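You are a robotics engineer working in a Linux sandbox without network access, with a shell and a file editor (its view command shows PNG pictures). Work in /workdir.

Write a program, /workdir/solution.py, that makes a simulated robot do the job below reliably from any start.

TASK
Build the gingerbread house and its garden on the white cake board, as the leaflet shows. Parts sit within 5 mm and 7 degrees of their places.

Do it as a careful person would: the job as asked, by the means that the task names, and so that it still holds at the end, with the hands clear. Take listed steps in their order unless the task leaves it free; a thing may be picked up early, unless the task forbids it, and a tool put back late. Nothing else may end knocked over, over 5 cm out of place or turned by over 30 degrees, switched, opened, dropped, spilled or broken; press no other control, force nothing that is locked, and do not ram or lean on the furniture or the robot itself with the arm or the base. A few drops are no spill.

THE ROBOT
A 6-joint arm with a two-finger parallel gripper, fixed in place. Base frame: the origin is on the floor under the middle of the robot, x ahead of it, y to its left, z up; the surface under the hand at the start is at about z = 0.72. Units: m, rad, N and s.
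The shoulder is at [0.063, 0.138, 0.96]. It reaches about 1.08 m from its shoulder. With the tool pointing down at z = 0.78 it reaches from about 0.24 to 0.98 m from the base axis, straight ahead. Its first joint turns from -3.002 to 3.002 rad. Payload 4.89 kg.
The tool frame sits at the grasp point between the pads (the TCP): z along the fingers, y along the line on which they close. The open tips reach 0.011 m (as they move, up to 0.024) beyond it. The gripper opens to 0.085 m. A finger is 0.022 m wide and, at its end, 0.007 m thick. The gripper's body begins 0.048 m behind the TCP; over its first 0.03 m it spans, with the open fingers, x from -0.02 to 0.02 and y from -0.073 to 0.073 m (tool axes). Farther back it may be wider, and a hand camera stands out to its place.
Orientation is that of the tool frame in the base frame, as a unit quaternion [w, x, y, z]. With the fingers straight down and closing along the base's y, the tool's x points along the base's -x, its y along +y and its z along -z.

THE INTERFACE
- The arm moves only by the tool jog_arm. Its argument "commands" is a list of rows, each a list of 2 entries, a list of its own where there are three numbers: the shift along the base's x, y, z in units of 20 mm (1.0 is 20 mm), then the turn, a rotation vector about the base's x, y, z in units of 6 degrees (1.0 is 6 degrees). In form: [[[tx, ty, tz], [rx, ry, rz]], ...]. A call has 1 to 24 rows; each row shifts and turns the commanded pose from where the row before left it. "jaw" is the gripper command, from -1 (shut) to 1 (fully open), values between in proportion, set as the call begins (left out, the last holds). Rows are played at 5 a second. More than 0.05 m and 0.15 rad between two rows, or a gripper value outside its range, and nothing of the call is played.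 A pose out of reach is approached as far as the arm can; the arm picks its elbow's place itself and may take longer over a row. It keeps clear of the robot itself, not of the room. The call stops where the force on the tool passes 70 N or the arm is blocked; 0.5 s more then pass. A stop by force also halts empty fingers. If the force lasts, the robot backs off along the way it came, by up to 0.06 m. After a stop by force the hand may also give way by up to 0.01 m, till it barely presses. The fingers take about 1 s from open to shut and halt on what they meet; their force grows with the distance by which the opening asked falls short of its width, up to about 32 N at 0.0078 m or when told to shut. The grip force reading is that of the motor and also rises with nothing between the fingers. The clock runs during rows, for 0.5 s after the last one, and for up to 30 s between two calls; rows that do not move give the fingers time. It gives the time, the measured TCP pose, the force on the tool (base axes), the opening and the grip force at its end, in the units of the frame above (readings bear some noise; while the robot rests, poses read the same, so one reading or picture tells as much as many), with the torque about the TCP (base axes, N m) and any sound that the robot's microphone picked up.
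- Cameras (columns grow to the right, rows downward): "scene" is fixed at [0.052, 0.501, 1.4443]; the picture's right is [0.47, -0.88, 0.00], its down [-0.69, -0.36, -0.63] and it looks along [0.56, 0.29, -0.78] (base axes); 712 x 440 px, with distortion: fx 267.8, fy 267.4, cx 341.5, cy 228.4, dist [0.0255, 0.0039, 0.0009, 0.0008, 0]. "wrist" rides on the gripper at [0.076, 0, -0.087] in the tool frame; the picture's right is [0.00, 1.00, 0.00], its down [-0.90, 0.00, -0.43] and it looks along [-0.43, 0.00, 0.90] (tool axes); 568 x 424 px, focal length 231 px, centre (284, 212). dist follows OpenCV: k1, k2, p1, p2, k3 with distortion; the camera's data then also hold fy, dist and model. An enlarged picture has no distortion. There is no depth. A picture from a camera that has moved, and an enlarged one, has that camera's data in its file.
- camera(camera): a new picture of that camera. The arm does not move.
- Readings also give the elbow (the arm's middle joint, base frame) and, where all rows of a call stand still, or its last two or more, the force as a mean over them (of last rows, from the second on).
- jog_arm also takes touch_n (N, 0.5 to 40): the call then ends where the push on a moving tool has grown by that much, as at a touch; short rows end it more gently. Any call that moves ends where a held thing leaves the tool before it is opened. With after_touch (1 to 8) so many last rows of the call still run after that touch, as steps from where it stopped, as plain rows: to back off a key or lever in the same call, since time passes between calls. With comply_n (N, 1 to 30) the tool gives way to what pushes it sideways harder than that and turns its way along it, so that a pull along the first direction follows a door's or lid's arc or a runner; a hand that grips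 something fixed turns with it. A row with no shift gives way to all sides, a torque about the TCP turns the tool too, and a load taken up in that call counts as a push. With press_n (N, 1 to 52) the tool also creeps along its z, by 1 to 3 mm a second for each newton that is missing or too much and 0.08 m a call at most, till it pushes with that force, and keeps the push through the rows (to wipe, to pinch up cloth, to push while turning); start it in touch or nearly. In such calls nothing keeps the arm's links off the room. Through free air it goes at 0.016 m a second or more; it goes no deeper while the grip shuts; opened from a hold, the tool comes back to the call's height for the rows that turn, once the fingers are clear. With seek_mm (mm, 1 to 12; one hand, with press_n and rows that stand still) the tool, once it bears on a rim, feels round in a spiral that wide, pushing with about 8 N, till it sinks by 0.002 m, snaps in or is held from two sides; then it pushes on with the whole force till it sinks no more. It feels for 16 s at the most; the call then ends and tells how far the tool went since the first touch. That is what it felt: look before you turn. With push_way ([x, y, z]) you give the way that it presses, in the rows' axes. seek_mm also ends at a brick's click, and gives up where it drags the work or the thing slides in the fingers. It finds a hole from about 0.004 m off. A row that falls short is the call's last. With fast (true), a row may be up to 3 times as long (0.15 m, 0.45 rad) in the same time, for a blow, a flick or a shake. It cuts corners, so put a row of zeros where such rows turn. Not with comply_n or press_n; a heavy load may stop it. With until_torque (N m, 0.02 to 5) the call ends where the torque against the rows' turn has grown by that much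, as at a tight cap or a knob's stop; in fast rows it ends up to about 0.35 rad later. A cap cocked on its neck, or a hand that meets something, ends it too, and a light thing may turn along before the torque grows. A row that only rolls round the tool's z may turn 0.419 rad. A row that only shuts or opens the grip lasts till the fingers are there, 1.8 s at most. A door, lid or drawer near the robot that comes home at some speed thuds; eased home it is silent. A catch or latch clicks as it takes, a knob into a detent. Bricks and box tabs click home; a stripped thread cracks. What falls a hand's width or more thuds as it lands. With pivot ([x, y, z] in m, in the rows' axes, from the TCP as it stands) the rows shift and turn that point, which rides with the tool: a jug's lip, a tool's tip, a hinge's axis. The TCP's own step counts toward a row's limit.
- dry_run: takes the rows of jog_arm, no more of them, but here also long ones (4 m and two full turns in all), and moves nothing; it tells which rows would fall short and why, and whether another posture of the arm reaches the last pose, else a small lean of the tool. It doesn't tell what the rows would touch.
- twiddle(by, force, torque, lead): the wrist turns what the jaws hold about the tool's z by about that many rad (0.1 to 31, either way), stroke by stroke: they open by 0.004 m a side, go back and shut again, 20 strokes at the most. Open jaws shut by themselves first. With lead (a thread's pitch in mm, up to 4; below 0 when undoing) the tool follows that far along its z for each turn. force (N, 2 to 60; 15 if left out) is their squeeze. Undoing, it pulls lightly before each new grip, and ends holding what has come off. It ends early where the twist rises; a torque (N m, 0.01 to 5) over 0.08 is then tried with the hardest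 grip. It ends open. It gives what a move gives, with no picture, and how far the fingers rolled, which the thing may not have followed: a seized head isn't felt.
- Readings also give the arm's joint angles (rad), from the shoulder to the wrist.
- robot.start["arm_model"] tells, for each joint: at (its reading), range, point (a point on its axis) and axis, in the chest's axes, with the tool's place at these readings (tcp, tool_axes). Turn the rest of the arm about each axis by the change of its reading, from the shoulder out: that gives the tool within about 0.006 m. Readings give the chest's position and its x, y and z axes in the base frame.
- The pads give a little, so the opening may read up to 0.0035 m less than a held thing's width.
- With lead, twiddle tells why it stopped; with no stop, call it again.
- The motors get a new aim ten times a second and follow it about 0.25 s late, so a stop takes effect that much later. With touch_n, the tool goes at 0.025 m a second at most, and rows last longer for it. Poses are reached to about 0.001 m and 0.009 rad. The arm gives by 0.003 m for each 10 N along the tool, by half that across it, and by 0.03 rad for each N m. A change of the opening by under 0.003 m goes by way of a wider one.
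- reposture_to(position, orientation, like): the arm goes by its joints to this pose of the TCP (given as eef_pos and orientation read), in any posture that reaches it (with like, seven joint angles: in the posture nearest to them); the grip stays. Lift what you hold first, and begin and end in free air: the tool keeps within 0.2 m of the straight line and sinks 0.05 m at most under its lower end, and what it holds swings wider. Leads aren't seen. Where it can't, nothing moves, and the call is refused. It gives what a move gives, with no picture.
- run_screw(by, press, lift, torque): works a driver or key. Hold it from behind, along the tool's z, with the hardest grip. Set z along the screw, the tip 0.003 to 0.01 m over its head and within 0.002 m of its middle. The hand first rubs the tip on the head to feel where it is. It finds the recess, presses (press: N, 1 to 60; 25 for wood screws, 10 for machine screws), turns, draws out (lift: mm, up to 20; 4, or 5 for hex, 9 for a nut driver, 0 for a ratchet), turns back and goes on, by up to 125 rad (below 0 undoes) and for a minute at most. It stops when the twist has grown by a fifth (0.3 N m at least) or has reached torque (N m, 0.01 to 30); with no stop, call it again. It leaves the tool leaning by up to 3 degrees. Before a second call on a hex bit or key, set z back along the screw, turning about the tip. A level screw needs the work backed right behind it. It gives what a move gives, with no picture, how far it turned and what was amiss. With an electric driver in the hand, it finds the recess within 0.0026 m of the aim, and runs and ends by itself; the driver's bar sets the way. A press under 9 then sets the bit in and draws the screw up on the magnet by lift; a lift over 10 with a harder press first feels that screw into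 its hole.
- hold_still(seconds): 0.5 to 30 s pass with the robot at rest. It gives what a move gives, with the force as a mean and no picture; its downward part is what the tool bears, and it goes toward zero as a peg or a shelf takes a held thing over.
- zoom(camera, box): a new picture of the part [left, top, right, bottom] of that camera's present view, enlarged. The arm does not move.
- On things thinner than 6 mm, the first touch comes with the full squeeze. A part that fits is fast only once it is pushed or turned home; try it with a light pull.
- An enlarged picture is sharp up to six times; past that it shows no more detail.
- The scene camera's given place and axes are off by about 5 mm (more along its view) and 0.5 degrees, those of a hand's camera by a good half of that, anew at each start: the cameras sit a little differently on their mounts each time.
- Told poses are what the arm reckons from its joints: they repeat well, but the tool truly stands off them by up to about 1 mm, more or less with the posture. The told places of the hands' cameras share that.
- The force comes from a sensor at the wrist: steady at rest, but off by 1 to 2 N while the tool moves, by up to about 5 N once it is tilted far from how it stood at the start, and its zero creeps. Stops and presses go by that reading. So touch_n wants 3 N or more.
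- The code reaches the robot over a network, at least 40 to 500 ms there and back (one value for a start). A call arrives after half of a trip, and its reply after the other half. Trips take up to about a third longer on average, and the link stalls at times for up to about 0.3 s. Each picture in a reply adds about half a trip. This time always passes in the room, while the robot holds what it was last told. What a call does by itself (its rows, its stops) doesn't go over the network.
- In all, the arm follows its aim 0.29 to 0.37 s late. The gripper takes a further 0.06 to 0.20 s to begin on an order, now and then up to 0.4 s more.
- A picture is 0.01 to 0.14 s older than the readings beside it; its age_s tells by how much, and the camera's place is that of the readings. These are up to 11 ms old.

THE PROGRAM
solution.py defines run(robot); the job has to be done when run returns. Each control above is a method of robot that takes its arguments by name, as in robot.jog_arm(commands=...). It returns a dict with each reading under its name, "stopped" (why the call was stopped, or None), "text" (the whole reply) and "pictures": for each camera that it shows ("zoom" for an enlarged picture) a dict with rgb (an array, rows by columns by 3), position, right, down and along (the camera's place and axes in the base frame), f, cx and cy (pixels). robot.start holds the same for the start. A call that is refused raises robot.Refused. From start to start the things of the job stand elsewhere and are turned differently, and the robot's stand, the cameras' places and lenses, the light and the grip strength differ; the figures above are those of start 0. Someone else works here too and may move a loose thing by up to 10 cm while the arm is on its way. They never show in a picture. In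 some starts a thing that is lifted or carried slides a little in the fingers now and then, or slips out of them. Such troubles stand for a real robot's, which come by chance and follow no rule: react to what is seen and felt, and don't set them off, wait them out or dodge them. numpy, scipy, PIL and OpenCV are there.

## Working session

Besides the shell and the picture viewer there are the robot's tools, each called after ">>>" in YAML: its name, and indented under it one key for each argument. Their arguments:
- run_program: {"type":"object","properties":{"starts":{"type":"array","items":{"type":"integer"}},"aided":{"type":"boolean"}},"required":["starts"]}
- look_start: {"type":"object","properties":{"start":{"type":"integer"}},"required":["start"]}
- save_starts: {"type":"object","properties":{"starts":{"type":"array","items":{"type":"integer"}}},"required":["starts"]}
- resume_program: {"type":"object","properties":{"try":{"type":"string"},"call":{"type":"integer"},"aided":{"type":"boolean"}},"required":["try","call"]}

Start 0 reads:
clock: 0.0
eef_pos: [0.5749, 0.121, 0.9645]
orientation: [0.0, 0.001, 1.0, 0.0]
contact_force: [0.0, 0.0, 0.0]
torque: [0.0, 0.0, 0.0]
opening: 0.0851
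finger_force: 0.0
joint angles: [-0.024, 0.143, 0.0, 1.888, 2.03, 1.571, -0.024]
elbow: [0.12, 0.0051, 1.3812]
chest position: [0.0, 0.0002, 0.96]
chest axes: [[1.0, 0.0, 0.0], [0.0, 1.0, 0.0], [0.0, 0.0, 1.0]]
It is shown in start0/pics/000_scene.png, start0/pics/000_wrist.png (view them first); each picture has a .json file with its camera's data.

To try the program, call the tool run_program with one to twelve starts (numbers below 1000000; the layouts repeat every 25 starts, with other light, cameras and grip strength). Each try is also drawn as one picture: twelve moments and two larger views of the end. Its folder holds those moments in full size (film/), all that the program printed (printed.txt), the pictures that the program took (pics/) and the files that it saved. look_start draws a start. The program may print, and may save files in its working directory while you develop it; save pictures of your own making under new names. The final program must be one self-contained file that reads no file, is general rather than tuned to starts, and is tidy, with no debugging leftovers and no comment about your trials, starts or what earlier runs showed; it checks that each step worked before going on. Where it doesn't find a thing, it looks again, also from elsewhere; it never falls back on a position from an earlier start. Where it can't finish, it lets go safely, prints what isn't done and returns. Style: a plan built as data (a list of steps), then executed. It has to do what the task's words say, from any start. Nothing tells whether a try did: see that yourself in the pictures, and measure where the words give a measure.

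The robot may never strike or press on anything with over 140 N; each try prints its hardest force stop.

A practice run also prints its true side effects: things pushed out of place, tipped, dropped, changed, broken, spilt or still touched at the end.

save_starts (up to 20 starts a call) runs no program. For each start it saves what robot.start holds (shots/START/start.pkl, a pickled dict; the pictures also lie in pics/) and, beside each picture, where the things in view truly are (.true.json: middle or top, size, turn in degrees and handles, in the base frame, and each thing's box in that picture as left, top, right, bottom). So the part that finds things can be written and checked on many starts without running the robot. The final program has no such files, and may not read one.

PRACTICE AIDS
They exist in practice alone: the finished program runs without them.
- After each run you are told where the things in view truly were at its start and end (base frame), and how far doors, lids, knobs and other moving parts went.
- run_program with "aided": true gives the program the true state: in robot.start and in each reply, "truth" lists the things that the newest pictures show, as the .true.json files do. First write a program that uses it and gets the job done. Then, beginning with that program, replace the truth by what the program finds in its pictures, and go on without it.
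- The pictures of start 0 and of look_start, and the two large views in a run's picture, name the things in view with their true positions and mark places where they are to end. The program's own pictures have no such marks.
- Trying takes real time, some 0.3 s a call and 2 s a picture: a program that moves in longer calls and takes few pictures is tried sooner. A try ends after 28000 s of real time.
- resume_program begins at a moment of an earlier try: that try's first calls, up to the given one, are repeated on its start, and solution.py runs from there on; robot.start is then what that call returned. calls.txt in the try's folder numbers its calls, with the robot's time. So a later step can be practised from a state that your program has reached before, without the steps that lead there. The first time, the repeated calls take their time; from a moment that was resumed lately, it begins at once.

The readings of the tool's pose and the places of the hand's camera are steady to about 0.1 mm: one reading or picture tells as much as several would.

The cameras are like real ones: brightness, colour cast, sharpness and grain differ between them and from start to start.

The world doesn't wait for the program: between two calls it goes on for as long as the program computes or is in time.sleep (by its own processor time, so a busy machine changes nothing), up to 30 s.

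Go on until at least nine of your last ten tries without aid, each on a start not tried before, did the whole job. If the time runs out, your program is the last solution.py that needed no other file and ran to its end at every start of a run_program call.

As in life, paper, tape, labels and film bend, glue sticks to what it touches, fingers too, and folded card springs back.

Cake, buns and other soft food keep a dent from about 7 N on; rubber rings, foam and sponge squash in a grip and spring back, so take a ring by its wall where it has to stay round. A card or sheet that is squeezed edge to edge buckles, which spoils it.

```bash
cd /workdir; ls -laR . | head -50; cat start0/pics/*.json; nproc; free -g; python3 -c "import cv2, scipy, numpy; print(cv2.__version__, scipy.__version__, numpy.__version__)"
```

```text
.:
total 16
drwxr-xr-x  4 agent agent 4096 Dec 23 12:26 .
drwxr-xr-x 22 root  root  4096 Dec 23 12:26 ..
drwxr-xr-x  2 agent agent 4096 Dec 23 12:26 pics
drwxr-xr-x  3 agent agent 4096 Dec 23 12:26 start0

./pics:
total 8
drwxr-xr-x 2 agent agent 4096 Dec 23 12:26 .
drwxr-xr-x 4 agent agent 4096 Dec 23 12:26 ..

./start0:
total 12
drwxr-xr-x 3 agent agent 4096 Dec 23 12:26 .
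drwxr-xr-x 4 agent agent 4096 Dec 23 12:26 ..
drwxr-xr-x 2 agent agent 4096 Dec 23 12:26 pics

./start0/pics:
total 848
drwxr-xr-x 2 agent agent   4096 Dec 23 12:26 .
drwxr-xr-x 3 agent agent   4096 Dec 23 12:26 ..
-rw-r--r-- 1 agent agent    272 Jan  1  1970 000_scene.json
-rw-r--r-- 1 agent agent 490123 Jan  1  1970 000_scene.png
-rw-r--r-- 1 agent agent    193 Jan  1  1970 000_wrist.json
-rw-r--r-- 1 agent agent 358598 Jan  1  1970 000_wrist.png
{"position": [0.052, 0.501, 1.4443], "right": [0.4661, -0.8847, 0.0], "down": [-0.6857, -0.3613, -0.6319], "along": [0.5591, 0.2946, -0.775], "f": 267.8, "cx": 341.5, "cy": 228.4, "fy": 267.4, "dist": [0.0255, 0.0039, 0.0009, 0.0008, 0], "model": "radial", "age_s": 0.073}{"position": [0.499, 0.1212, 1.0509], "right": [0.0001, 1.0, 0.0005], "down": [0.9028, -0.0003, 0.4302], "along": [0.4302, 0.0005, -0.9028], "f": 231.1, "cx": 284.0, "cy": 212.0, "age_s": 0.03}2
               total        used        free      shared  buff/cache   available
Mem:               3           0           3           0           0           3
Swap:              0           0           0
4.12.0 1.16.1 2.3.5
```

View /workdir/start0/pics/000_scene.png

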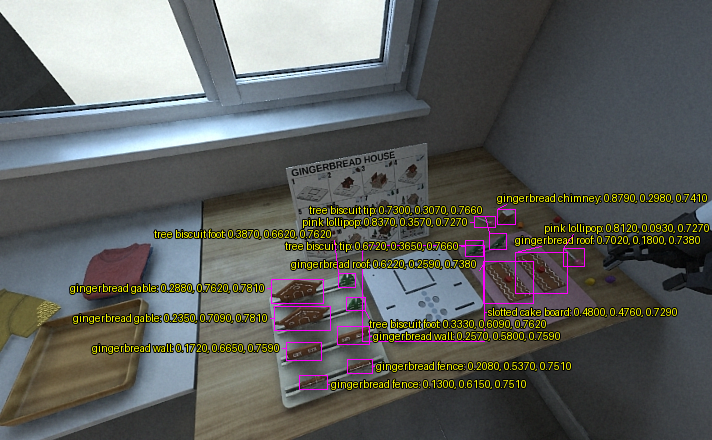

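View /workdir/start0/pics/000_wrist.png

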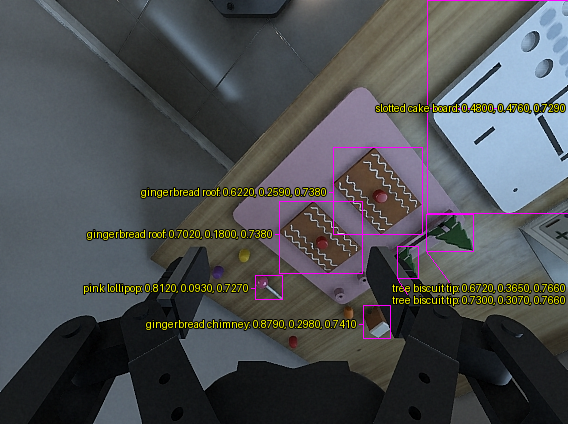

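>>> save_starts:
  starts: [0,1,2,3,4,5,6,7,8,9,10,11,12]

```text
shots/0: start.pkl, pics/000_scene.true.json, pics/000_wrist.true.json
shots/1: start.pkl, pics/000_scene.true.json, pics/000_wrist.true.json
shots/2: start.pkl, pics/000_scene.true.json, pics/000_wrist.true.json
shots/3: start.pkl, pics/000_scene.true.json, pics/000_wrist.true.json
shots/4: start.pkl, pics/000_scene.true.json, pics/000_wrist.true.json
shots/5: start.pkl, pics/000_scene.true.json, pics/000_wrist.true.json
shots/6: start.pkl, pics/000_scene.true.json, pics/000_wrist.true.json
shots/7: start.pkl, pics/000_scene.true.json, pics/000_wrist.true.json
shots/8: start.pkl, pics/000_scene.true.json, pics/000_wrist.true.json
shots/9: start.pkl, pics/000_scene.true.json, pics/000_wrist.true.json
shots/10: start.pkl, pics/000_scene.true.json, pics/000_wrist.true.json
shots/11: start.pkl, pics/000_scene.true.json, pics/000_wrist.true.json
shots/12: start.pkl, pics/000_scene.true.json, pics/000_wrist.true.json
```

>>> look_start:
  start: 1

```text
clock: 0.0
eef_pos: [0.0136, 0.5259, 0.9996]
orientation: [0.0, 0.0, 1.0, 0.0]
contact_force: [0.0, 0.0, 0.0]
torque: [0.0, 0.0, 0.0]
opening: 0.0851
finger_force: 0.0
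joint angles: [1.401, 0.105, 0.0, 1.834, 1.941, 1.571, 1.401]
elbow: [0.0609, 0.0449, 1.383]
chest position: [0.0001, 0.0001, 0.96]
chest axes: [[1.0, 0.0, 0.0], [0.0, 1.0, 0.0], [0.0, 0.0, 1.0]]
pictures: runs/002_start1/pics/000_scene.png, runs/002_start1/pics/000_wrist.png
```

```bash
cd /workdir; cat shots/0/pics/000_scene.true.json; echo; ls -R shots/0; python3 -c "
import pickle
s=pickle.load(open('shots/0/start.pkl','rb'))
for k,v in s.items():
    if k=='pictures':
        for c,p in v.items():
            print(c,{a:(b if a!='rgb' else b.shape) for a,b in p.items()})
    else: print(k,repr(v))
"
```

```text
{"time_s": 0.0, "things": [{"name": "slotted cake board", "centre": [0.48, 0.476, 0.729], "size": [0.28, 0.22, 0.018], "yaw": -43.0, "tilt": 0, "foot_top_z": [0.72, 0.738], "box": [362, 245, 484, 341]}, {"name": "gingerbread gable", "centre": [0.235, 0.709, 0.781], "size": [0.139, 0.006, 0.105], "yaw": -45.0, "tilt": 0, "foot_top_z": [0.729, 0.834], "box": [274, 306, 330, 330]}, {"name": "gingerbread wall", "centre": [0.172, 0.665, 0.759], "size": [0.078, 0.006, 0.06], "yaw": -45.0, "tilt": 0, "foot_top_z": [0.729, 0.789], "box": [286, 342, 321, 360]}, {"name": "gingerbread roof", "centre": [0.622, 0.259, 0.738], "size": [0.074, 0.12, 0.019], "yaw": -45.0, "tilt": 0, "foot_top_z": [0.729, 0.748], "box": [483, 261, 533, 303]}, {"name": "gingerbread fence", "centre": [0.13, 0.615, 0.751], "size": [0.06, 0.006, 0.044], "yaw": -45.0, "tilt": 0, "foot_top_z": [0.729, 0.773], "box": [299, 375, 327, 389]}, {"name": "tree biscuit foot", "centre": [0.333, 0.609, 0.762], "size": [0.05, 0.006, 0.067], "yaw": -45.0, "tilt": 0, "foot_top_z": [0.729, 0.796], "box": [346, 297, 365, 310]}, {"name": "tree biscuit tip", "centre": [0.672, 0.365, 0.766], "size": [0.05, 0.006,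 0.075], "yaw": -45.0, "tilt": 0, "foot_top_z": [0.729, 0.804], "box": [465, 240, 483, 256]}, {"name": "pink lollipop", "centre": [0.837, 0.357, 0.727], "size": [0.023, 0.023, 0.072], "yaw": -18.0, "tilt": 82, "foot_top_z": [0.709, 0.745], "box": [474, 216, 495, 227]}, {"name": "gingerbread gable", "centre": [0.288, 0.762, 0.781], "size": [0.139, 0.006, 0.105], "yaw": -45.0, "tilt": 0, "foot_top_z": [0.729, 0.834], "box": [271, 279, 323, 303]}, {"name": "gingerbread wall", "centre": [0.257, 0.58, 0.759], "size": [0.078, 0.006, 0.06], "yaw": -45.0, "tilt": 0, "foot_top_z": [0.729, 0.789], "box": [337, 326, 369, 344]}, {"name": "gingerbread roof", "centre": [0.702, 0.18, 0.738], "size": [0.074, 0.12, 0.019], "yaw": -45.0, "tilt": 0, "foot_top_z": [0.729, 0.748], "box": [515, 252, 567, 293]}, {"name": "gingerbread fence", "centre": [0.208, 0.537, 0.751], "size": [0.06, 0.006, 0.044], "yaw": -45.0, "tilt": 0, "foot_top_z": [0.729, 0.773], "box": [347, 359, 372, 373]}, {"name": "tree biscuit foot", "centre": [0.387, 0.662, 0.762], "size": [0.05, 0.006, 0.067], "yaw": -45.0, "tilt": 0, "foot_top_z": [0.729, 0.796], "box": [338, 273, 355, 287]}, {"name": "tree biscuit tip", "centre": [0.73, 0.307, 0.766], "size": [0.05, 0.006, 0.075], "yaw": -45.0, "tilt": 0, "foot_top_z": [0.729, 0.804], "box": [489, 233, 506, 249]}, {"name": "pink lollipop", "centre": [0.812, 0.093, 0.727], "size": [0.023, 0.023, 0.072], "yaw": -56.0, "tilt": 82, "foot_top_z": [0.709, 0.745], "box": [563, 248, 584, 266]}, {"name": "gingerbread chimney", "centre": [0.879, 0.298, 0.741], "size": [0.035, 0.023, 0.043], "yaw": 143.0, "tilt": 0, "foot_top_z": [0.72, 0.763], "box": [497, 209, 515, 224]}]}
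shots/0:
pics
start.pkl

shots/0/pics:
000_scene.json
000_scene.png
000_scene.true.json
000_wrist.json
000_wrist.png
000_wrist.true.json
stopped None
text 'clock: 0.0\neef_pos: [0.5749, 0.121, 0.9645]\norientation: [0.0, 0.001, 1.0, 0.0]\ncontact_force: [0.0, 0.0, 0.0]\ntorque: [0.0, 0.0, 0.0]\nopening: 0.0851\nfinger_force: 0.0\njoint angles: [-0.024, 0.143, 0.0, 1.888, 2.03, 1.571, -0.024]\nelbow: [0.12, 0.0051, 1.3812]\nchest position: [0.0, 0.0002, 0.96]\nchest axes: [[1.0, 0.0, 0.0], [0.0, 1.0, 0.0], [0.0, 0.0, 1.0]]'
clock 0.0
eef_pos [0.5749, 0.121, 0.9645]
orientation [0.0, 0.001, 1.0, 0.0]
contact_force [0.0, 0.0, 0.0]
torque [0.0, 0.0, 0.0]
opening 0.0851
finger_force 0.0
joint angles [-0.024, 0.143, 0.0, 1.888, 2.03, 1.571, -0.024]
elbow [0.12, 0.0051, 1.3812]
chest position [0.0, 0.0002, 0.96]
chest axes [[1.0, 0.0, 0.0], [0.0, 1.0, 0.0], [0.0, 0.0, 1.0]]
scene {'position': array([0.052 , 0.501 , 1.4443]), 'right': array([ 0.4661, -0.8847,  0.    ]), 'down': array([-0.6857, -0.3613, -0.6319]), 'along': array([ 0.5591,  0.2946, -0.775 ]), 'f': 267.8, 'cx': 341.5, 'cy': 228.4, 'fy': 267.4, 'dist': array([0.0255, 0.0039, 0.0009, 0.0008, 0.    ]), 'model': 'radial', 'age_s': 0.073, 'rgb': (440, 712, 3)}
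wrist {'position': array([0.499 , 0.1212, 1.0509]), 'right': array([1.e-04, 1.e+00, 5.e-04]), 'down': array([ 9.028e-01, -3.000e-04,  4.302e-01]), 'along': array([ 4.302e-01,  5.000e-04, -9.028e-01]), 'f': 231.1, 'cx': 284.0, 'cy': 212.0, 'age_s': 0.03, 'rgb': (424, 568, 3)}
arm_model {'at': [-0.02513, 0.14242, 0.0, 1.88845, 2.03052, 1.57132, -0.02409], 'range': [[-2.96706, 2.96706], [-1.65806, 1.95477], [0.0, 0.0], [0.03491, 2.86234], [-1.15192, 4.76475], [-2.96706, 2.96706], [-3.05433, 3.05433]], 'point': [[0.06, 0.0, 0.0], [0.0635, 0.138, 0.0], [0.0635, 0.138, 0.0], [0.1205, 0.0055, 0.4207], [0.4716, -0.0033, 0.2467], [0.4748, 0.1236, 0.2467], [0.5747, 0.1211, 0.1466]], 'axis': [[0.0, 0.0, 1.0], [0.0251, 0.9997, 0.0], [0.0, 0.0, 0.0], [0.0251, 0.9997, 0.0], [-0.0251, -0.9997, 0.0], [-0.9997, 0.0251, 0.0004], [-0.0004, -0.0006, -1.0]], 'slides': [False, False, False, False, False, False, False], 'tcp': [0.5747, 0.121, 0.0046], 'tool_axes': [[-1.0, 0.001, 0.0004], [0.001, 1.0, -0.0006], [-0.0004, -0.0006, -1.0]]}
```

View /workdir/runs/002_start1/pics/000_scene.png

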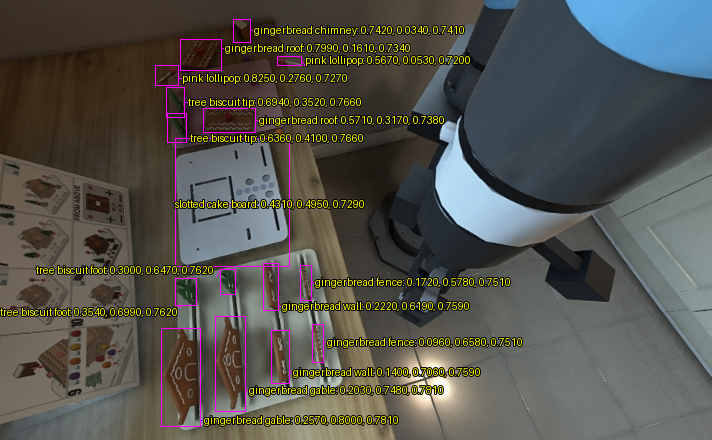

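View /workdir/runs/002_start1/pics/000_wrist.png

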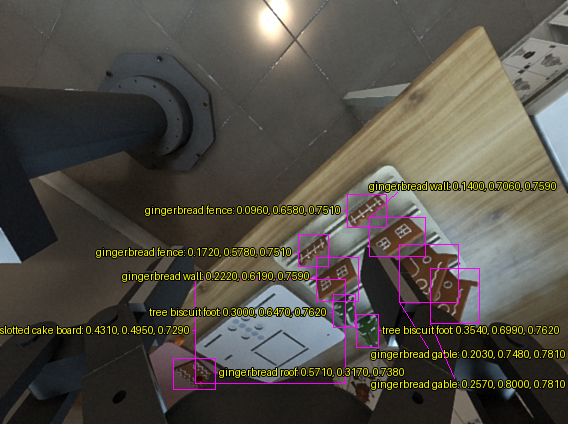

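>>> save_starts:
  starts: [13,14,15,16,17,18,19,20,21,22,23,24]

```text
shots/13: start.pkl, pics/000_scene.true.json, pics/000_wrist.true.json
shots/14: start.pkl, pics/000_scene.true.json, pics/000_wrist.true.json
shots/15: start.pkl, pics/000_scene.true.json, pics/000_wrist.true.json
shots/16: start.pkl, pics/000_scene.true.json, pics/000_wrist.true.json
shots/17: start.pkl, pics/000_scene.true.json, pics/000_wrist.true.json
shots/18: start.pkl, pics/000_scene.true.json, pics/000_wrist.true.json
shots/19: start.pkl, pics/000_scene.true.json, pics/000_wrist.true.json
shots/20: start.pkl, pics/000_scene.true.json, pics/000_wrist.true.json
shots/21: start.pkl, pics/000_scene.true.json, pics/000_wrist.true.json
shots/22: start.pkl, pics/000_scene.true.json, pics/000_wrist.true.json
shots/23: start.pkl, pics/000_scene.true.json, pics/000_wrist.true.json
shots/24: start.pkl, pics/000_scene.true.json, pics/000_wrist.true.json
```

```bash
cd /workdir; cat > show_truth.py <<'E'
import json,pickle,sys
import numpy as np
for s in range(25):
    try: st=pickle.load(open(f'shots/{s}/start.pkl','rb'))
    except: continue
    T={}
    for c in ('scene','wrist'):
        for t in json.load(open(f'shots/{s}/pics/000_{c}.true.json'))['things']:
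            T[(t['name'],tuple(t['centre']))]=t
    print('START',s,'eef',st['eef_pos'],st['orientation'],'chest',st['chest position'],'sh',st['arm_model']['point'][1])
    for c,p in st['pictures'].items(): print('  ',c,p['position'],p['along'],p['f'],p['rgb'].shape,p.get('dist'),p.get('model'))
    if len(sys.argv)>1:
      for k in sorted(T): 
        t=T[k]; print('     ',t['name'],t['centre'],t['size'],t['yaw'],t['tilt'],t['foot_top_z'])
E
python3 show_truth.py
```

```text
START 0 eef [0.5749, 0.121, 0.9645] [0.0, 0.001, 1.0, 0.0] chest [0.0, 0.0002, 0.96] sh [0.0635, 0.138, 0.0]
   scene [0.052  0.501  1.4443] [ 0.5591  0.2946 -0.775 ] 267.8 (440, 712, 3) [0.0255 0.0039 0.0009 0.0008 0.    ] radial
   wrist [0.499  0.1212 1.0509] [ 4.302e-01  5.000e-04 -9.028e-01] 231.1 (424, 568, 3) None None
START 1 eef [0.0136, 0.5259, 0.9996] [0.0, 0.0, 1.0, 0.0] chest [0.0001, 0.0001, 0.96] sh [-0.076, 0.0232, 0.0]
   scene [0.0508 0.6486 1.2833] [ 0.1975 -0.3421 -0.9187] 286.6 (440, 712, 3) [0.0255 0.0039 0.0009 0.0008 0.    ] radial
   wrist [-0.0622  0.525   1.086 ] [ 0.4289  0.0026 -0.9034] 231.1 (424, 568, 3) None None
START 2 eef [0.5131, 0.2255, 1.0011] [0.0, 0.0, 1.0, 0.0] chest [0.0, -0.0, 0.96] sh [0.0334, 0.1354, 0.0]
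   scene [0.0512 0.649  1.2839] [ 0.354  -0.269  -0.8957] 240.1 (440, 712, 3) [0.0255 0.0039 0.0009 0.0008 0.    ] radial
   wrist [0.4363 0.2257 1.0878] [ 4.316e-01 -4.000e-04 -9.021e-01] 231.1 (424, 568, 3) None None
START 3 eef [0.2654, 0.3702, 1.0354] [0.001, -0.001, 1.0, 0.0] chest [0.0, -0.0, 0.96] sh [-0.0333, 0.1017, 0.0]
   scene [0.2214 0.5003 1.2838] [ 0.4039  0.085  -0.9109] 274.3 (440, 712, 3) [0.0255 0.0039 0.0009 0.0008 0.    ] radial
   wrist [0.1889 0.3694 1.1218] [ 0.4314  0.0012 -0.9021] 231.1 (424, 568, 3) None None
START 4 eef [0.0579, 0.6425, 1.0546] [0.0, 0.0, 1.0, 0.0] chest [0.0001, 0.0, 0.96] sh [-0.0751, 0.0283, 0.0]
   scene [ 0.2209 -0.4969  1.4457] [ 0.2628  0.8891 -0.3747] 336.5 (440, 712, 3) [0.0255 0.0039 0.0009 0.0008 0.    ] radial
   wrist [-0.0177  0.6431  1.1412] [ 4.304e-01 -2.000e-04 -9.027e-01] 231.1 (424, 568, 3) None None
START 5 eef [0.2326, 0.4966, 0.9814] [0.0, 0.0, 1.0, 0.0] chest [-0.0, 0.0002, 0.9601] sh [-0.0545, 0.0771, 0.0]
   scene [0.3993 0.6492 1.2836] [-0.1728 -0.2371 -0.956 ] 251.2 (440, 712, 3) [0.0255 0.0039 0.0009 0.0008 0.    ] radial
   wrist [0.1559 0.4965 1.0678] [ 4.303e-01  7.000e-04 -9.027e-01] 231.1 (424, 568, 3) None None
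START 6 eef [0.2091, 0.4245, 1.0402] [-0.001, 0.001, 1.0, -0.001] chest [0.0001, -0.0001, 0.9599] sh [-0.0506, 0.0825, 0.0]
   scene [0.2216 0.5004 1.4439] [ 0.4751  0.1345 -0.8696] 294.7 (440, 712, 3) [0.0255 0.0039 0.0009 0.0008 0.    ] radial
   wrist [0.1332 0.4253 1.127 ] [ 4.283e-01 -7.000e-04 -9.037e-01] 231.1 (424, 568, 3) None None
START 7 eef [0.357, 0.4826, 1.0695] [0.0, 0.0, 1.0, 0.0] chest [-0.0001, 0.0001, 0.9599] sh [-0.0371, 0.0981, 0.0]
   scene [0.052  0.6503 1.2842] [ 0.5839  0.1093 -0.8044] 274.3 (440, 712, 3) [0.0255 0.0039 0.0009 0.0008 0.    ] radial
   wrist [0.2804 0.4831 1.1561] [ 0.4321  0.0016 -0.9019] 231.1 (424, 568, 3) None None
START 8 eef [-0.0651, 0.5998, 1.0463] [0.0, 0.0, 1.0, 0.001] chest [0.0, -0.0002, 0.9601] sh [-0.078, 0.002, 0.0]
   scene [0.0506 0.6486 1.4438] [ 0.1811 -0.4093 -0.8942] 249.7 (440, 712, 3) [0.0255 0.0039 0.0009 0.0008 0.    ] radial
   wrist [-0.1423  0.5997  1.1327] [ 0.4326  0.0018 -0.9016] 231.1 (424, 568, 3) None None
START 9 eef [0.5108, 0.2305, 0.9769] [0.0, 0.0, 1.0, 0.0] chest [0.0001, -0.0001, 0.96] sh [0.0319, 0.1351, 0.0]
   scene [0.052  0.6505 1.4446] [ 0.5719  0.15   -0.8065] 295.0 (440, 712, 3) [0.0255 0.0039 0.0009 0.0008 0.    ] radial
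   wrist [0.4337 0.2314 1.0632] [ 4.293e-01  1.000e-04 -9.031e-01] 231.1 (424, 568, 3) None None
START 10 eef [0.2654, 0.495, 1.033] [0.001, 0.0, 1.0, 0.0] chest [-0.0001, -0.0001, 0.96] sh [-0.0502, 0.083, 0.0]
   scene [0.3996 0.6491 1.2836] [-0.1247 -0.2771 -0.9527] 252.3 (440, 712, 3) [0.0255 0.0039 0.0009 0.0008 0.    ] radial
   wrist [0.1893 0.4951 1.1194] [ 4.317e-01  9.000e-04 -9.021e-01] 231.1 (424, 568, 3) None None
START 11 eef [0.4393, 0.3126, 1.0037] [0.0, 0.001, 1.0, 0.0] chest [-0.0, 0.0001, 0.96] sh [0.0046, 0.1264, 0.0]
   scene [0.0527 0.6508 1.2848] [ 0.7665  0.2207 -0.6031] 248.6 (440, 712, 3) [0.0255 0.0039 0.0009 0.0008 0.    ] radial
   wrist [0.3635 0.3128 1.0902] [ 4.299e-01 -1.000e-04 -9.029e-01] 231.1 (424, 568, 3) None None
START 12 eef [0.2986, 0.509, 0.9639] [0.0, 0.0, 1.0, -0.001] chest [-0.0, -0.0, 0.9601] sh [-0.0474, 0.0867, 0.0]
   scene [ 0.052  -0.6481  1.4454] [ 0.5687  0.5572 -0.605 ] 290.2 (440, 712, 3) [0.0255 0.0039 0.0009 0.0008 0.    ] radial
   wrist [0.2222 0.5094 1.0506] [ 4.291e-01 -4.000e-04 -9.033e-01] 231.1 (424, 568, 3) None None
START 13 eef [0.1076, 0.4565, 0.9853] [0.001, 0.0, 1.0, -0.001] chest [0.0001, 0.0, 0.9599] sh [-0.0671, 0.0537, 0.0]
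   scene [0.0512 0.6489 1.2838] [ 0.3476 -0.3179 -0.8821] 304.4 (440, 712, 3) [0.0255 0.0039 0.0009 0.0008 0.    ] radial
   wrist [0.0307 0.4562 1.0716] [ 4.320e-01 -4.000e-04 -9.019e-01] 231.1 (424, 568, 3) None None
START 14 eef [0.4852, 0.3555, 1.0059] [-0.001, 0.0, 1.0, 0.0] chest [0.0, -0.0002, 0.9599] sh [-0.0003, 0.1241, 0.0]
   scene [0.0523 0.6505 1.2844] [ 0.6571  0.1198 -0.7442] 291.0 (440, 712, 3) [0.0255 0.0039 0.0009 0.0008 0.    ] radial
   wrist [0.4083 0.3555 1.0924] [ 0.4306 -0.0012 -0.9026] 231.1 (424, 568, 3) None None
START 15 eef [0.036, 0.47, 1.0023] [0.0, 0.0, 1.0, 0.0] chest [-0.0001, -0.0002, 0.96] sh [-0.0741, 0.0325, 0.0]
   scene [0.0522 0.6488 1.2845] [ 0.618  -0.3447 -0.7066] 271.4 (440, 712, 3) [0.0255 0.0039 0.0009 0.0008 0.    ] radial
   wrist [-0.0408  0.4704  1.0891] [ 4.306e-01  4.000e-04 -9.025e-01] 231.1 (424, 568, 3) None None
START 16 eef [-0.0675, 0.45, 0.9646] [-0.001, -0.001, 1.0, 0.0] chest [0.0001, 0.0001, 0.9601] sh [-0.078, 0.0021, 0.0]
   scene [0.3992 0.6489 1.4437] [-0.2116 -0.313  -0.9259] 294.0 (440, 712, 3) [0.0255 0.0039 0.0009 0.0008 0.    ] radial
   wrist [-0.1442  0.4505  1.0514] [ 0.43    0.0011 -0.9028] 231.1 (424, 568, 3) None None
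START 17 eef [0.5451, 0.3225, 0.9656] [0.001, 0.0, 1.0, 0.0] chest [-0.0, 0.0001, 0.96] sh [0.0121, 0.1294, 0.0]
   scene [0.0519 0.6488 1.2848] [ 0.524  -0.3184 -0.7899] 314.1 (440, 712, 3) [0.0255 0.0039 0.0009 0.0008 0.    ] radial
   wrist [0.4686 0.3216 1.0519] [ 0.4334 -0.0014 -0.9012] 231.1 (424, 568, 3) None None
START 18 eef [0.2192, 0.4061, 0.9783] [0.0, 0.0, 1.0, 0.0] chest [-0.0, -0.0, 0.96] sh [-0.0468, 0.0874, 0.0]
   scene [ 0.051  -0.647   1.4459] [ 0.2931  0.8451 -0.4471] 308.3 (440, 712, 3) [0.0255 0.0039 0.0009 0.0008 0.    ] radial
   wrist [0.1433 0.4062 1.0649] [ 4.311e-01 -7.000e-04 -9.023e-01] 231.1 (424, 568, 3) None None
START 19 eef [0.4102, 0.3927, 1.0544] [0.0, 0.0, 1.0, 0.0] chest [-0.0002, 0.0001, 0.96] sh [-0.0162, 0.1151, 0.0]
   scene [0.0525 0.6499 1.285 ] [ 0.6913 -0.0461 -0.7211] 252.0 (440, 712, 3) [0.0255 0.0039 0.0009 0.0008 0.    ] radial
   wrist [0.3335 0.3921 1.1412] [ 4.299e-01  9.000e-04 -9.029e-01] 231.1 (424, 568, 3) None None
START 20 eef [0.5189, 0.2901, 0.9803] [0.0, 0.0, 1.0, 0.0] chest [-0.0, 0.0001, 0.9599] sh [0.0174, 0.1312, 0.0]
   scene [0.052  0.5004 1.2846] [ 0.5463  0.0893 -0.8328] 316.8 (440, 712, 3) [0.0255 0.0039 0.0009 0.0008 0.    ] radial
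   wrist [0.4421 0.2907 1.0667] [ 0.4306 -0.0011 -0.9026] 231.1 (424, 568, 3) None None
START 21 eef [0.3706, 0.3087, 1.0006] [-0.001, 0.0, 1.0, 0.0] chest [0.0001, -0.0, 0.9599] sh [-0.0027, 0.1229, 0.0]
   scene [0.4009 0.5005 1.2836] [ 0.252   0.1426 -0.9572] 240.1 (440, 712, 3) [0.0255 0.0039 0.0009 0.0008 0.    ] radial
   wrist [0.2945 0.3082 1.0875] [ 4.278e-01  5.000e-04 -9.038e-01] 231.1 (424, 568, 3) None None
START 22 eef [0.549, 0.0956, 1.051] [0.0, 0.0, 1.0, 0.0] chest [0.0002, -0.0001, 0.96] sh [0.0709, 0.1376, 0.0]
   scene [0.2213 0.4997 1.4443] [ 0.3779 -0.1079 -0.9195] 274.4 (440, 712, 3) [0.0255 0.0039 0.0009 0.0008 0.    ] radial
   wrist [0.4732 0.0963 1.1374] [ 0.4304  0.     -0.9027] 231.1 (424, 568, 3) None None
START 23 eef [0.054, 0.444, 1.0408] [-0.001, -0.001, 1.0, -0.001] chest [0.0, 0.0001, 0.96] sh [-0.0721, 0.0399, 0.0]
   scene [0.0513 0.499  1.4439] [ 0.3598 -0.2637 -0.895 ] 301.9 (440, 712, 3) [0.0255 0.0039 0.0009 0.0008 0.    ] radial
   wrist [-0.0224  0.4447  1.1275] [ 4.288e-01  2.000e-04 -9.034e-01] 231.1 (424, 568, 3) None None
START 24 eef [0.5407, 0.2743, 1.0586] [0.0, -0.001, 1.0, 0.0] chest [0.0001, -0.0, 0.96] sh [0.0227, 0.1329, 0.0]
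   scene [0.0518 0.501  1.2842] [ 0.5192  0.3085 -0.7971] 240.1 (440, 712, 3) [0.0255 0.0039 0.0009 0.0008 0.    ] radial
   wrist [0.4643 0.2749 1.1455] [ 0.4294 -0.     -0.9031] 231.1 (424, 568, 3) None None
```

```bash
cd /workdir; python3 show_truth.py 1 | grep -v -e scene -e wrist | sed 's/gingerbread //' | awk '/START/{print $1,$2; next}{print}' | sed 's/\[0\.[0-9]*, 0\.[0-9]*, 0\.[0-9]*\] \(-\?[0-9.]* [0-9]* \[\)/\1/' | tr -s ' ' | grep -e START -e board -e roof -e lolli -e chim | sed 's/slotted cake //; s/pink //' | paste -sd' ' | sed 's/START/\nS/g'; python3 - <<'E'
from PIL import Image
import glob
for k,rng in enumerate([range(0,9),range(9,18),range(18,25)]):
    W=Image.new('RGB',(712*3,440*3))
    for i,s in enumerate(rng):
        W.paste(Image.open(f'/workdir/shots/{s}/pics/000_scene.png'),((i%3)*712,(i//3)*440))
    W.save(f'/workdir/pics/scenes{k}.png')
E
```

```text
S 0  chimney [0.879, 0.298, 0.741] 143.0 0 [0.72, 0.763]  roof [0.622, 0.259, 0.738] -45.0 0 [0.729, 0.748]  roof [0.702, 0.18, 0.738] -45.0 0 [0.729, 0.748]  lollipop [0.812, 0.093, 0.727] -56.0 82 [0.709, 0.745]  lollipop [0.837, 0.357, 0.727] -18.0 82 [0.709, 0.745]  board [0.48, 0.476, 0.729] -43.0 0 [0.72, 0.738] 
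S 1  chimney [0.742, 0.034, 0.741] -16.0 0 [0.72, 0.763]  roof [0.571, 0.317, 0.738] -60.0 0 [0.729, 0.748]  roof [0.799, 0.161, 0.734] 22.0 4 [0.72, 0.748]  lollipop [0.567, 0.053, 0.72] 152.0 63 [0.69, 0.75]  lollipop [0.825, 0.276, 0.727] -23.0 82 [0.706, 0.748]  board [0.431, 0.495, 0.729] -45.0 0 [0.72, 0.738] 
S 2  chimney [0.749, 0.08, 0.741] -45.0 0 [0.72, 0.763]  roof [0.551, 0.269, 0.738] -45.0 0 [0.729, 0.748]  roof [0.771, 0.324, 0.735] -100.0 5 [0.72, 0.749]  lollipop [0.539, 0.082, 0.732] -160.0 73 [0.711, 0.754]  lollipop [0.695, 0.408, 0.727] -22.0 82 [0.709, 0.745]  board [0.405, 0.479, 0.729] -50.0 0 [0.72, 0.738] 
S 3  chimney [0.912, 0.137, 0.741] -61.0 0 [0.72, 0.763]  roof [0.602, 0.281, 0.738] 25.0 0 [0.729, 0.748]  roof [1.052, 0.345, 0.729] 27.0 0 [0.72, 0.739]  lollipop [0.729, 0.235, 0.736] 48.0 82 [0.718, 0.754]  lollipop [0.829, 0.444, 0.731] 118.0 90 [0.718, 0.745]  board [0.537, 0.53, 0.729] -45.0 0 [0.72, 0.738] 
S 4  chimney [0.977, 0.319, 0.741] -47.0 0 [0.72, 0.763]  roof [0.682, 0.356, 0.738] 153.0 0 [0.729, 0.748]  roof [0.855, 0.197, 0.736] -138.0 6 [0.72, 0.751]  lollipop [0.728, 0.066, 0.727] 58.0 82 [0.707, 0.748]  lollipop [0.746, 0.149, 0.732] 30.0 91 [0.718, 0.745]  board [0.537, 0.53, 0.729] -45.0 0 [0.72, 0.738] 
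S 5  chimney [0.4, 0.213, 0.741] 102.0 0 [0.72, 0.763]  roof [0.654, 0.166, 0.738] -36.0 0 [0.729, 0.748]  roof [0.926, 0.101, 0.729] 123.0 0 [0.72, 0.739]  lollipop [0.512, 0.167, 0.736] -83.0 82 [0.72, 0.753]  lollipop [0.688, 0.077, 0.736] 70.0 82 [0.72, 0.753]  board [0.46, 0.392, 0.729] -47.0 0 [0.72, 0.738] 
S 6  chimney [0.788, -0.101, 0.741] -139.0 0 [0.72, 0.763]  roof [0.712, 0.108, 0.738] 1.0 0 [0.729, 0.748]  roof [1.029, 0.28, 0.729] -170.0 0 [0.72, 0.739]  lollipop [0.788, 0.028, 0.732] 154.0 73 [0.71, 0.755]  lollipop [0.841, 0.098, 0.734] -132.0 76 [0.714, 0.753]  board [0.564, 0.401, 0.729] -45.0 0 [0.72, 0.738] 
S 7  chimney [0.67, 0.359, 0.75] 85.0 0 [0.729, 0.772]  roof [0.655, 0.207, 0.738] -53.0 0 [0.729, 0.748]  roof [0.888, 0.471, 0.729] 136.0 0 [0.72, 0.739]  lollipop [0.582, 0.483, 0.732] -28.0 73 [0.711, 0.754]  lollipop [0.63, 0.085, 0.727] -163.0 80 [0.707, 0.746]  board [0.421, 0.562, 0.729] -44.0 0 [0.72, 0.738] 
S 8  chimney [0.859, 0.427, 0.731] -42.0 89 [0.719, 0.743]  roof [0.61, 0.368, 0.738] 138.0 0 [0.729, 0.748]  roof [0.758, 0.304, 0.738] 63.0 0 [0.729, 0.748]  lollipop [0.863, 0.26, 0.727] 40.0 82 [0.709, 0.745]  lollipop [0.919, 0.4, 0.727] -55.0 82 [0.709, 0.745]  board [0.508, 0.597, 0.729] -47.0 0 [0.72, 0.738] 
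S 9  chimney [0.503, 0.144, 0.75] 116.0 0 [0.729, 0.772]  roof [0.645, 0.147, 0.738] 60.0 0 [0.729, 0.748]  roof [0.915, 0.241, 0.729] 152.0 0 [0.72, 0.739]  lollipop [0.53, 0.194, 0.736] 28.0 82 [0.718, 0.754]  lollipop [0.589, 0.003, 0.731] 154.0 71 [0.707, 0.755]  board [0.405, 0.396, 0.729] 131.0 0 [0.72, 0.738] 
S 10  chimney [0.808, 0.034, 0.741] 74.0 0 [0.72, 0.763]  roof [0.716, -0.058, 0.729] 44.0 0 [0.72, 0.739]  roof [0.738, 0.112, 0.738] -99.0 0 [0.729, 0.748]  lollipop [0.526, 0.085, 0.732] 105.0 73 [0.711, 0.754]  lollipop [0.871, 0.201, 0.727] 161.0 82 [0.709, 0.745]  board [0.452, 0.358, 0.729] -46.0 0 [0.72, 0.738] 
S 11  chimney [0.988, 0.306, 0.741] 60.0 0 [0.72, 0.763]  roof [0.611, 0.28, 0.738] -109.0 0 [0.729, 0.748]  roof [0.839, 0.122, 0.729] -119.0 0 [0.72, 0.739]  lollipop [0.706, 0.143, 0.732] 5.0 90 [0.716, 0.747]  lollipop [0.926, 0.328, 0.727] -169.0 82 [0.709, 0.745]  board [0.538, 0.541, 0.729] -40.0 0 [0.72, 0.738] 
S 12  chimney [0.917, 0.172, 0.741] -103.0 0 [0.72, 0.763]  roof [0.634, 0.277, 0.738] -70.0 0 [0.729, 0.748]  roof [0.701, 0.19, 0.738] -45.0 0 [0.729, 0.748]  lollipop [0.595, 0.116, 0.732] -80.0 91 [0.716, 0.747]  lollipop [0.882, 0.21, 0.727] 169.0 82 [0.709, 0.745]  board [0.451, 0.439, 0.729] 27.0 0 [0.72, 0.738] 
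S 13  chimney [0.853, 0.115, 0.741] 104.0 0 [0.72, 0.763]  roof [0.626, 0.182, 0.738] -118.0 0 [0.729, 0.748]  roof [0.681, 0.322, 0.738] 138.0 0 [0.729, 0.748]  lollipop [0.715, 0.448, 0.731] -172.0 91 [0.718, 0.745]  lollipop [0.965, 0.265, 0.727] -101.0 82 [0.709, 0.745]  board [0.502, 0.495, 0.729] -45.0 0 [0.72, 0.738] 
S 14  chimney [1.041, 0.235, 0.741] 44.0 0 [0.72, 0.763]  roof [0.583, 0.263, 0.738] 148.0 0 [0.729, 0.748]  roof [0.73, 0.042, 0.735] -170.0 4 [0.72, 0.75]  lollipop [0.607, 0.098, 0.736] -123.0 82 [0.718, 0.754]  lollipop [0.682, 0.178, 0.736] -171.0 82 [0.718, 0.754]  board [0.471, 0.471, 0.729] -41.0 0 [0.72, 0.738] 
S 15  chimney [0.946, 0.109, 0.741] -164.0 0 [0.72, 0.763]  roof [0.668, 0.206, 0.738] 30.0 0 [0.729, 0.748]  roof [0.791, -0.065, 0.729] -140.0 0 [0.72, 0.739]  lollipop [0.836, 0.322, 0.727] 30.0 82 [0.709, 0.745]  lollipop [0.888, 0.108, 0.727] -23.0 82 [0.709, 0.745]  board [0.537, 0.399, 0.729] -46.0 0 [0.72, 0.738] 
S 16  chimney [0.258, 0.297, 0.741] -122.0 0 [0.72, 0.763]  roof [0.531, 0.235, 0.738] 138.0 0 [0.729, 0.748]  roof [0.785, 0.304, 0.729] 172.0 0 [0.72, 0.739]  lollipop [0.626, 0.382, 0.727] 158.0 82 [0.709, 0.745]  lollipop [0.669, 0.114, 0.727] 8.0 82 [0.709, 0.745]  board [0.338, 0.463, 0.729] -46.0 0 [0.72, 0.738] 
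S 17  chimney [0.653, 0.261, 0.75] 120.0 0 [0.729, 0.772]  roof [0.701, 0.19, 0.738] -45.0 0 [0.729, 0.748]  roof [0.997, 0.245, 0.729] -21.0 0 [0.72, 0.739]  lollipop [0.588, 0.102, 0.732] 111.0 73 [0.711, 0.754]  lollipop [0.616, 0.349, 0.732] -136.0 90 [0.72, 0.743]  board [0.433, 0.437, 0.729] -140.0 0 [0.72, 0.738] 
S 18  chimney [0.5, 0.148, 0.731] 142.0 90 [0.719, 0.742]  roof [0.636, 0.253, 0.738] -125.0 0 [0.729, 0.748]  roof [0.76, 0.175, 0.738] 127.0 0 [0.729, 0.748]  lollipop [0.664, 0.016, 0.727] -5.0 82 [0.709, 0.745]  lollipop [0.872, 0.182, 0.727] 19.0 82 [0.709, 0.745]  board [0.453, 0.441, 0.729] 29.0 0 [0.72, 0.738] 
S 19  chimney [0.723, 0.271, 0.741] -92.0 0 [0.72, 0.763]  roof [0.549, 0.18, 0.738] -32.0 0 [0.729, 0.748]  roof [0.742, 0.064, 0.738] -137.0 0 [0.729, 0.748]  lollipop [0.585, 0.078, 0.736] -112.0 82 [0.718, 0.754]  lollipop [0.808, 0.177, 0.732] -69.0 73 [0.71, 0.755]  board [0.43, 0.351, 0.729] -130.0 0 [0.72, 0.738] 
S 20  chimney [0.491, 0.183, 0.741] 127.0 0 [0.72, 0.763]  roof [0.581, 0.322, 0.738] -59.0 0 [0.729, 0.748]  roof [0.808, 0.136, 0.729] -46.0 0 [0.72, 0.739]  lollipop [0.772, 0.405, 0.727] -148.0 82 [0.709, 0.745]  lollipop [0.818, 0.248, 0.727] 141.0 82 [0.709, 0.745]  board [0.434, 0.463, 0.729] 48.0 0 [0.72, 0.738] 
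S 21  chimney [0.858, 0.336, 0.741] 85.0 0 [0.72, 0.763]  roof [0.716, 0.301, 0.738] -128.0 0 [0.729, 0.748]  roof [0.909, 0.118, 0.734] 82.0 4 [0.72, 0.749]  lollipop [0.657, 0.14, 0.736] 50.0 82 [0.718, 0.754]  lollipop [0.727, -0.032, 0.722] 158.0 71 [0.697, 0.746]  board [0.553, 0.461, 0.729] -40.0 0 [0.72, 0.738] 
S 22  chimney [0.539, 0.223, 0.75] 1.0 0 [0.729, 0.772]  roof [0.665, 0.155, 0.738] -45.0 0 [0.729, 0.748]  roof [0.837, 0.283, 0.729] -160.0 0 [0.72, 0.739]  lollipop [0.477, 0.205, 0.735] 16.0 79 [0.717, 0.753]  lollipop [0.642, 0.402, 0.727] -71.0 82 [0.706, 0.748]  board [0.414, 0.419, 0.729] 26.0 0 [0.72, 0.738] 
S 23  chimney [0.607, 0.236, 0.75] -125.0 0 [0.729, 0.772]  roof [0.812, 0.139, 0.738] -52.0 0 [0.729, 0.748]  roof [0.91, 0.323, 0.734] -103.0 4 [0.72, 0.748]  lollipop [0.884, 0.12, 0.727] 14.0 82 [0.709, 0.745]  lollipop [0.94, 0.155, 0.727] -15.0 82 [0.709, 0.745]  board [0.515, 0.446, 0.729] -48.0 0 [0.72, 0.738] 
S 24  chimney [0.654, 0.115, 0.75] 29.0 0 [0.729, 0.772]  roof [0.571, 0.316, 0.738] 20.0 0 [0.729, 0.748]  roof [0.687, 0.209, 0.738] 66.0 0 [0.729, 0.748]  lollipop [0.71, 0.434, 0.727] 5.0 82 [0.706, 0.748]  lollipop [0.814, 0.249, 0.727] 116.0 82 [0.709, 0.745]  board [0.419, 0.496, 0.729] -48.0 0 [0.72, 0.738]
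```

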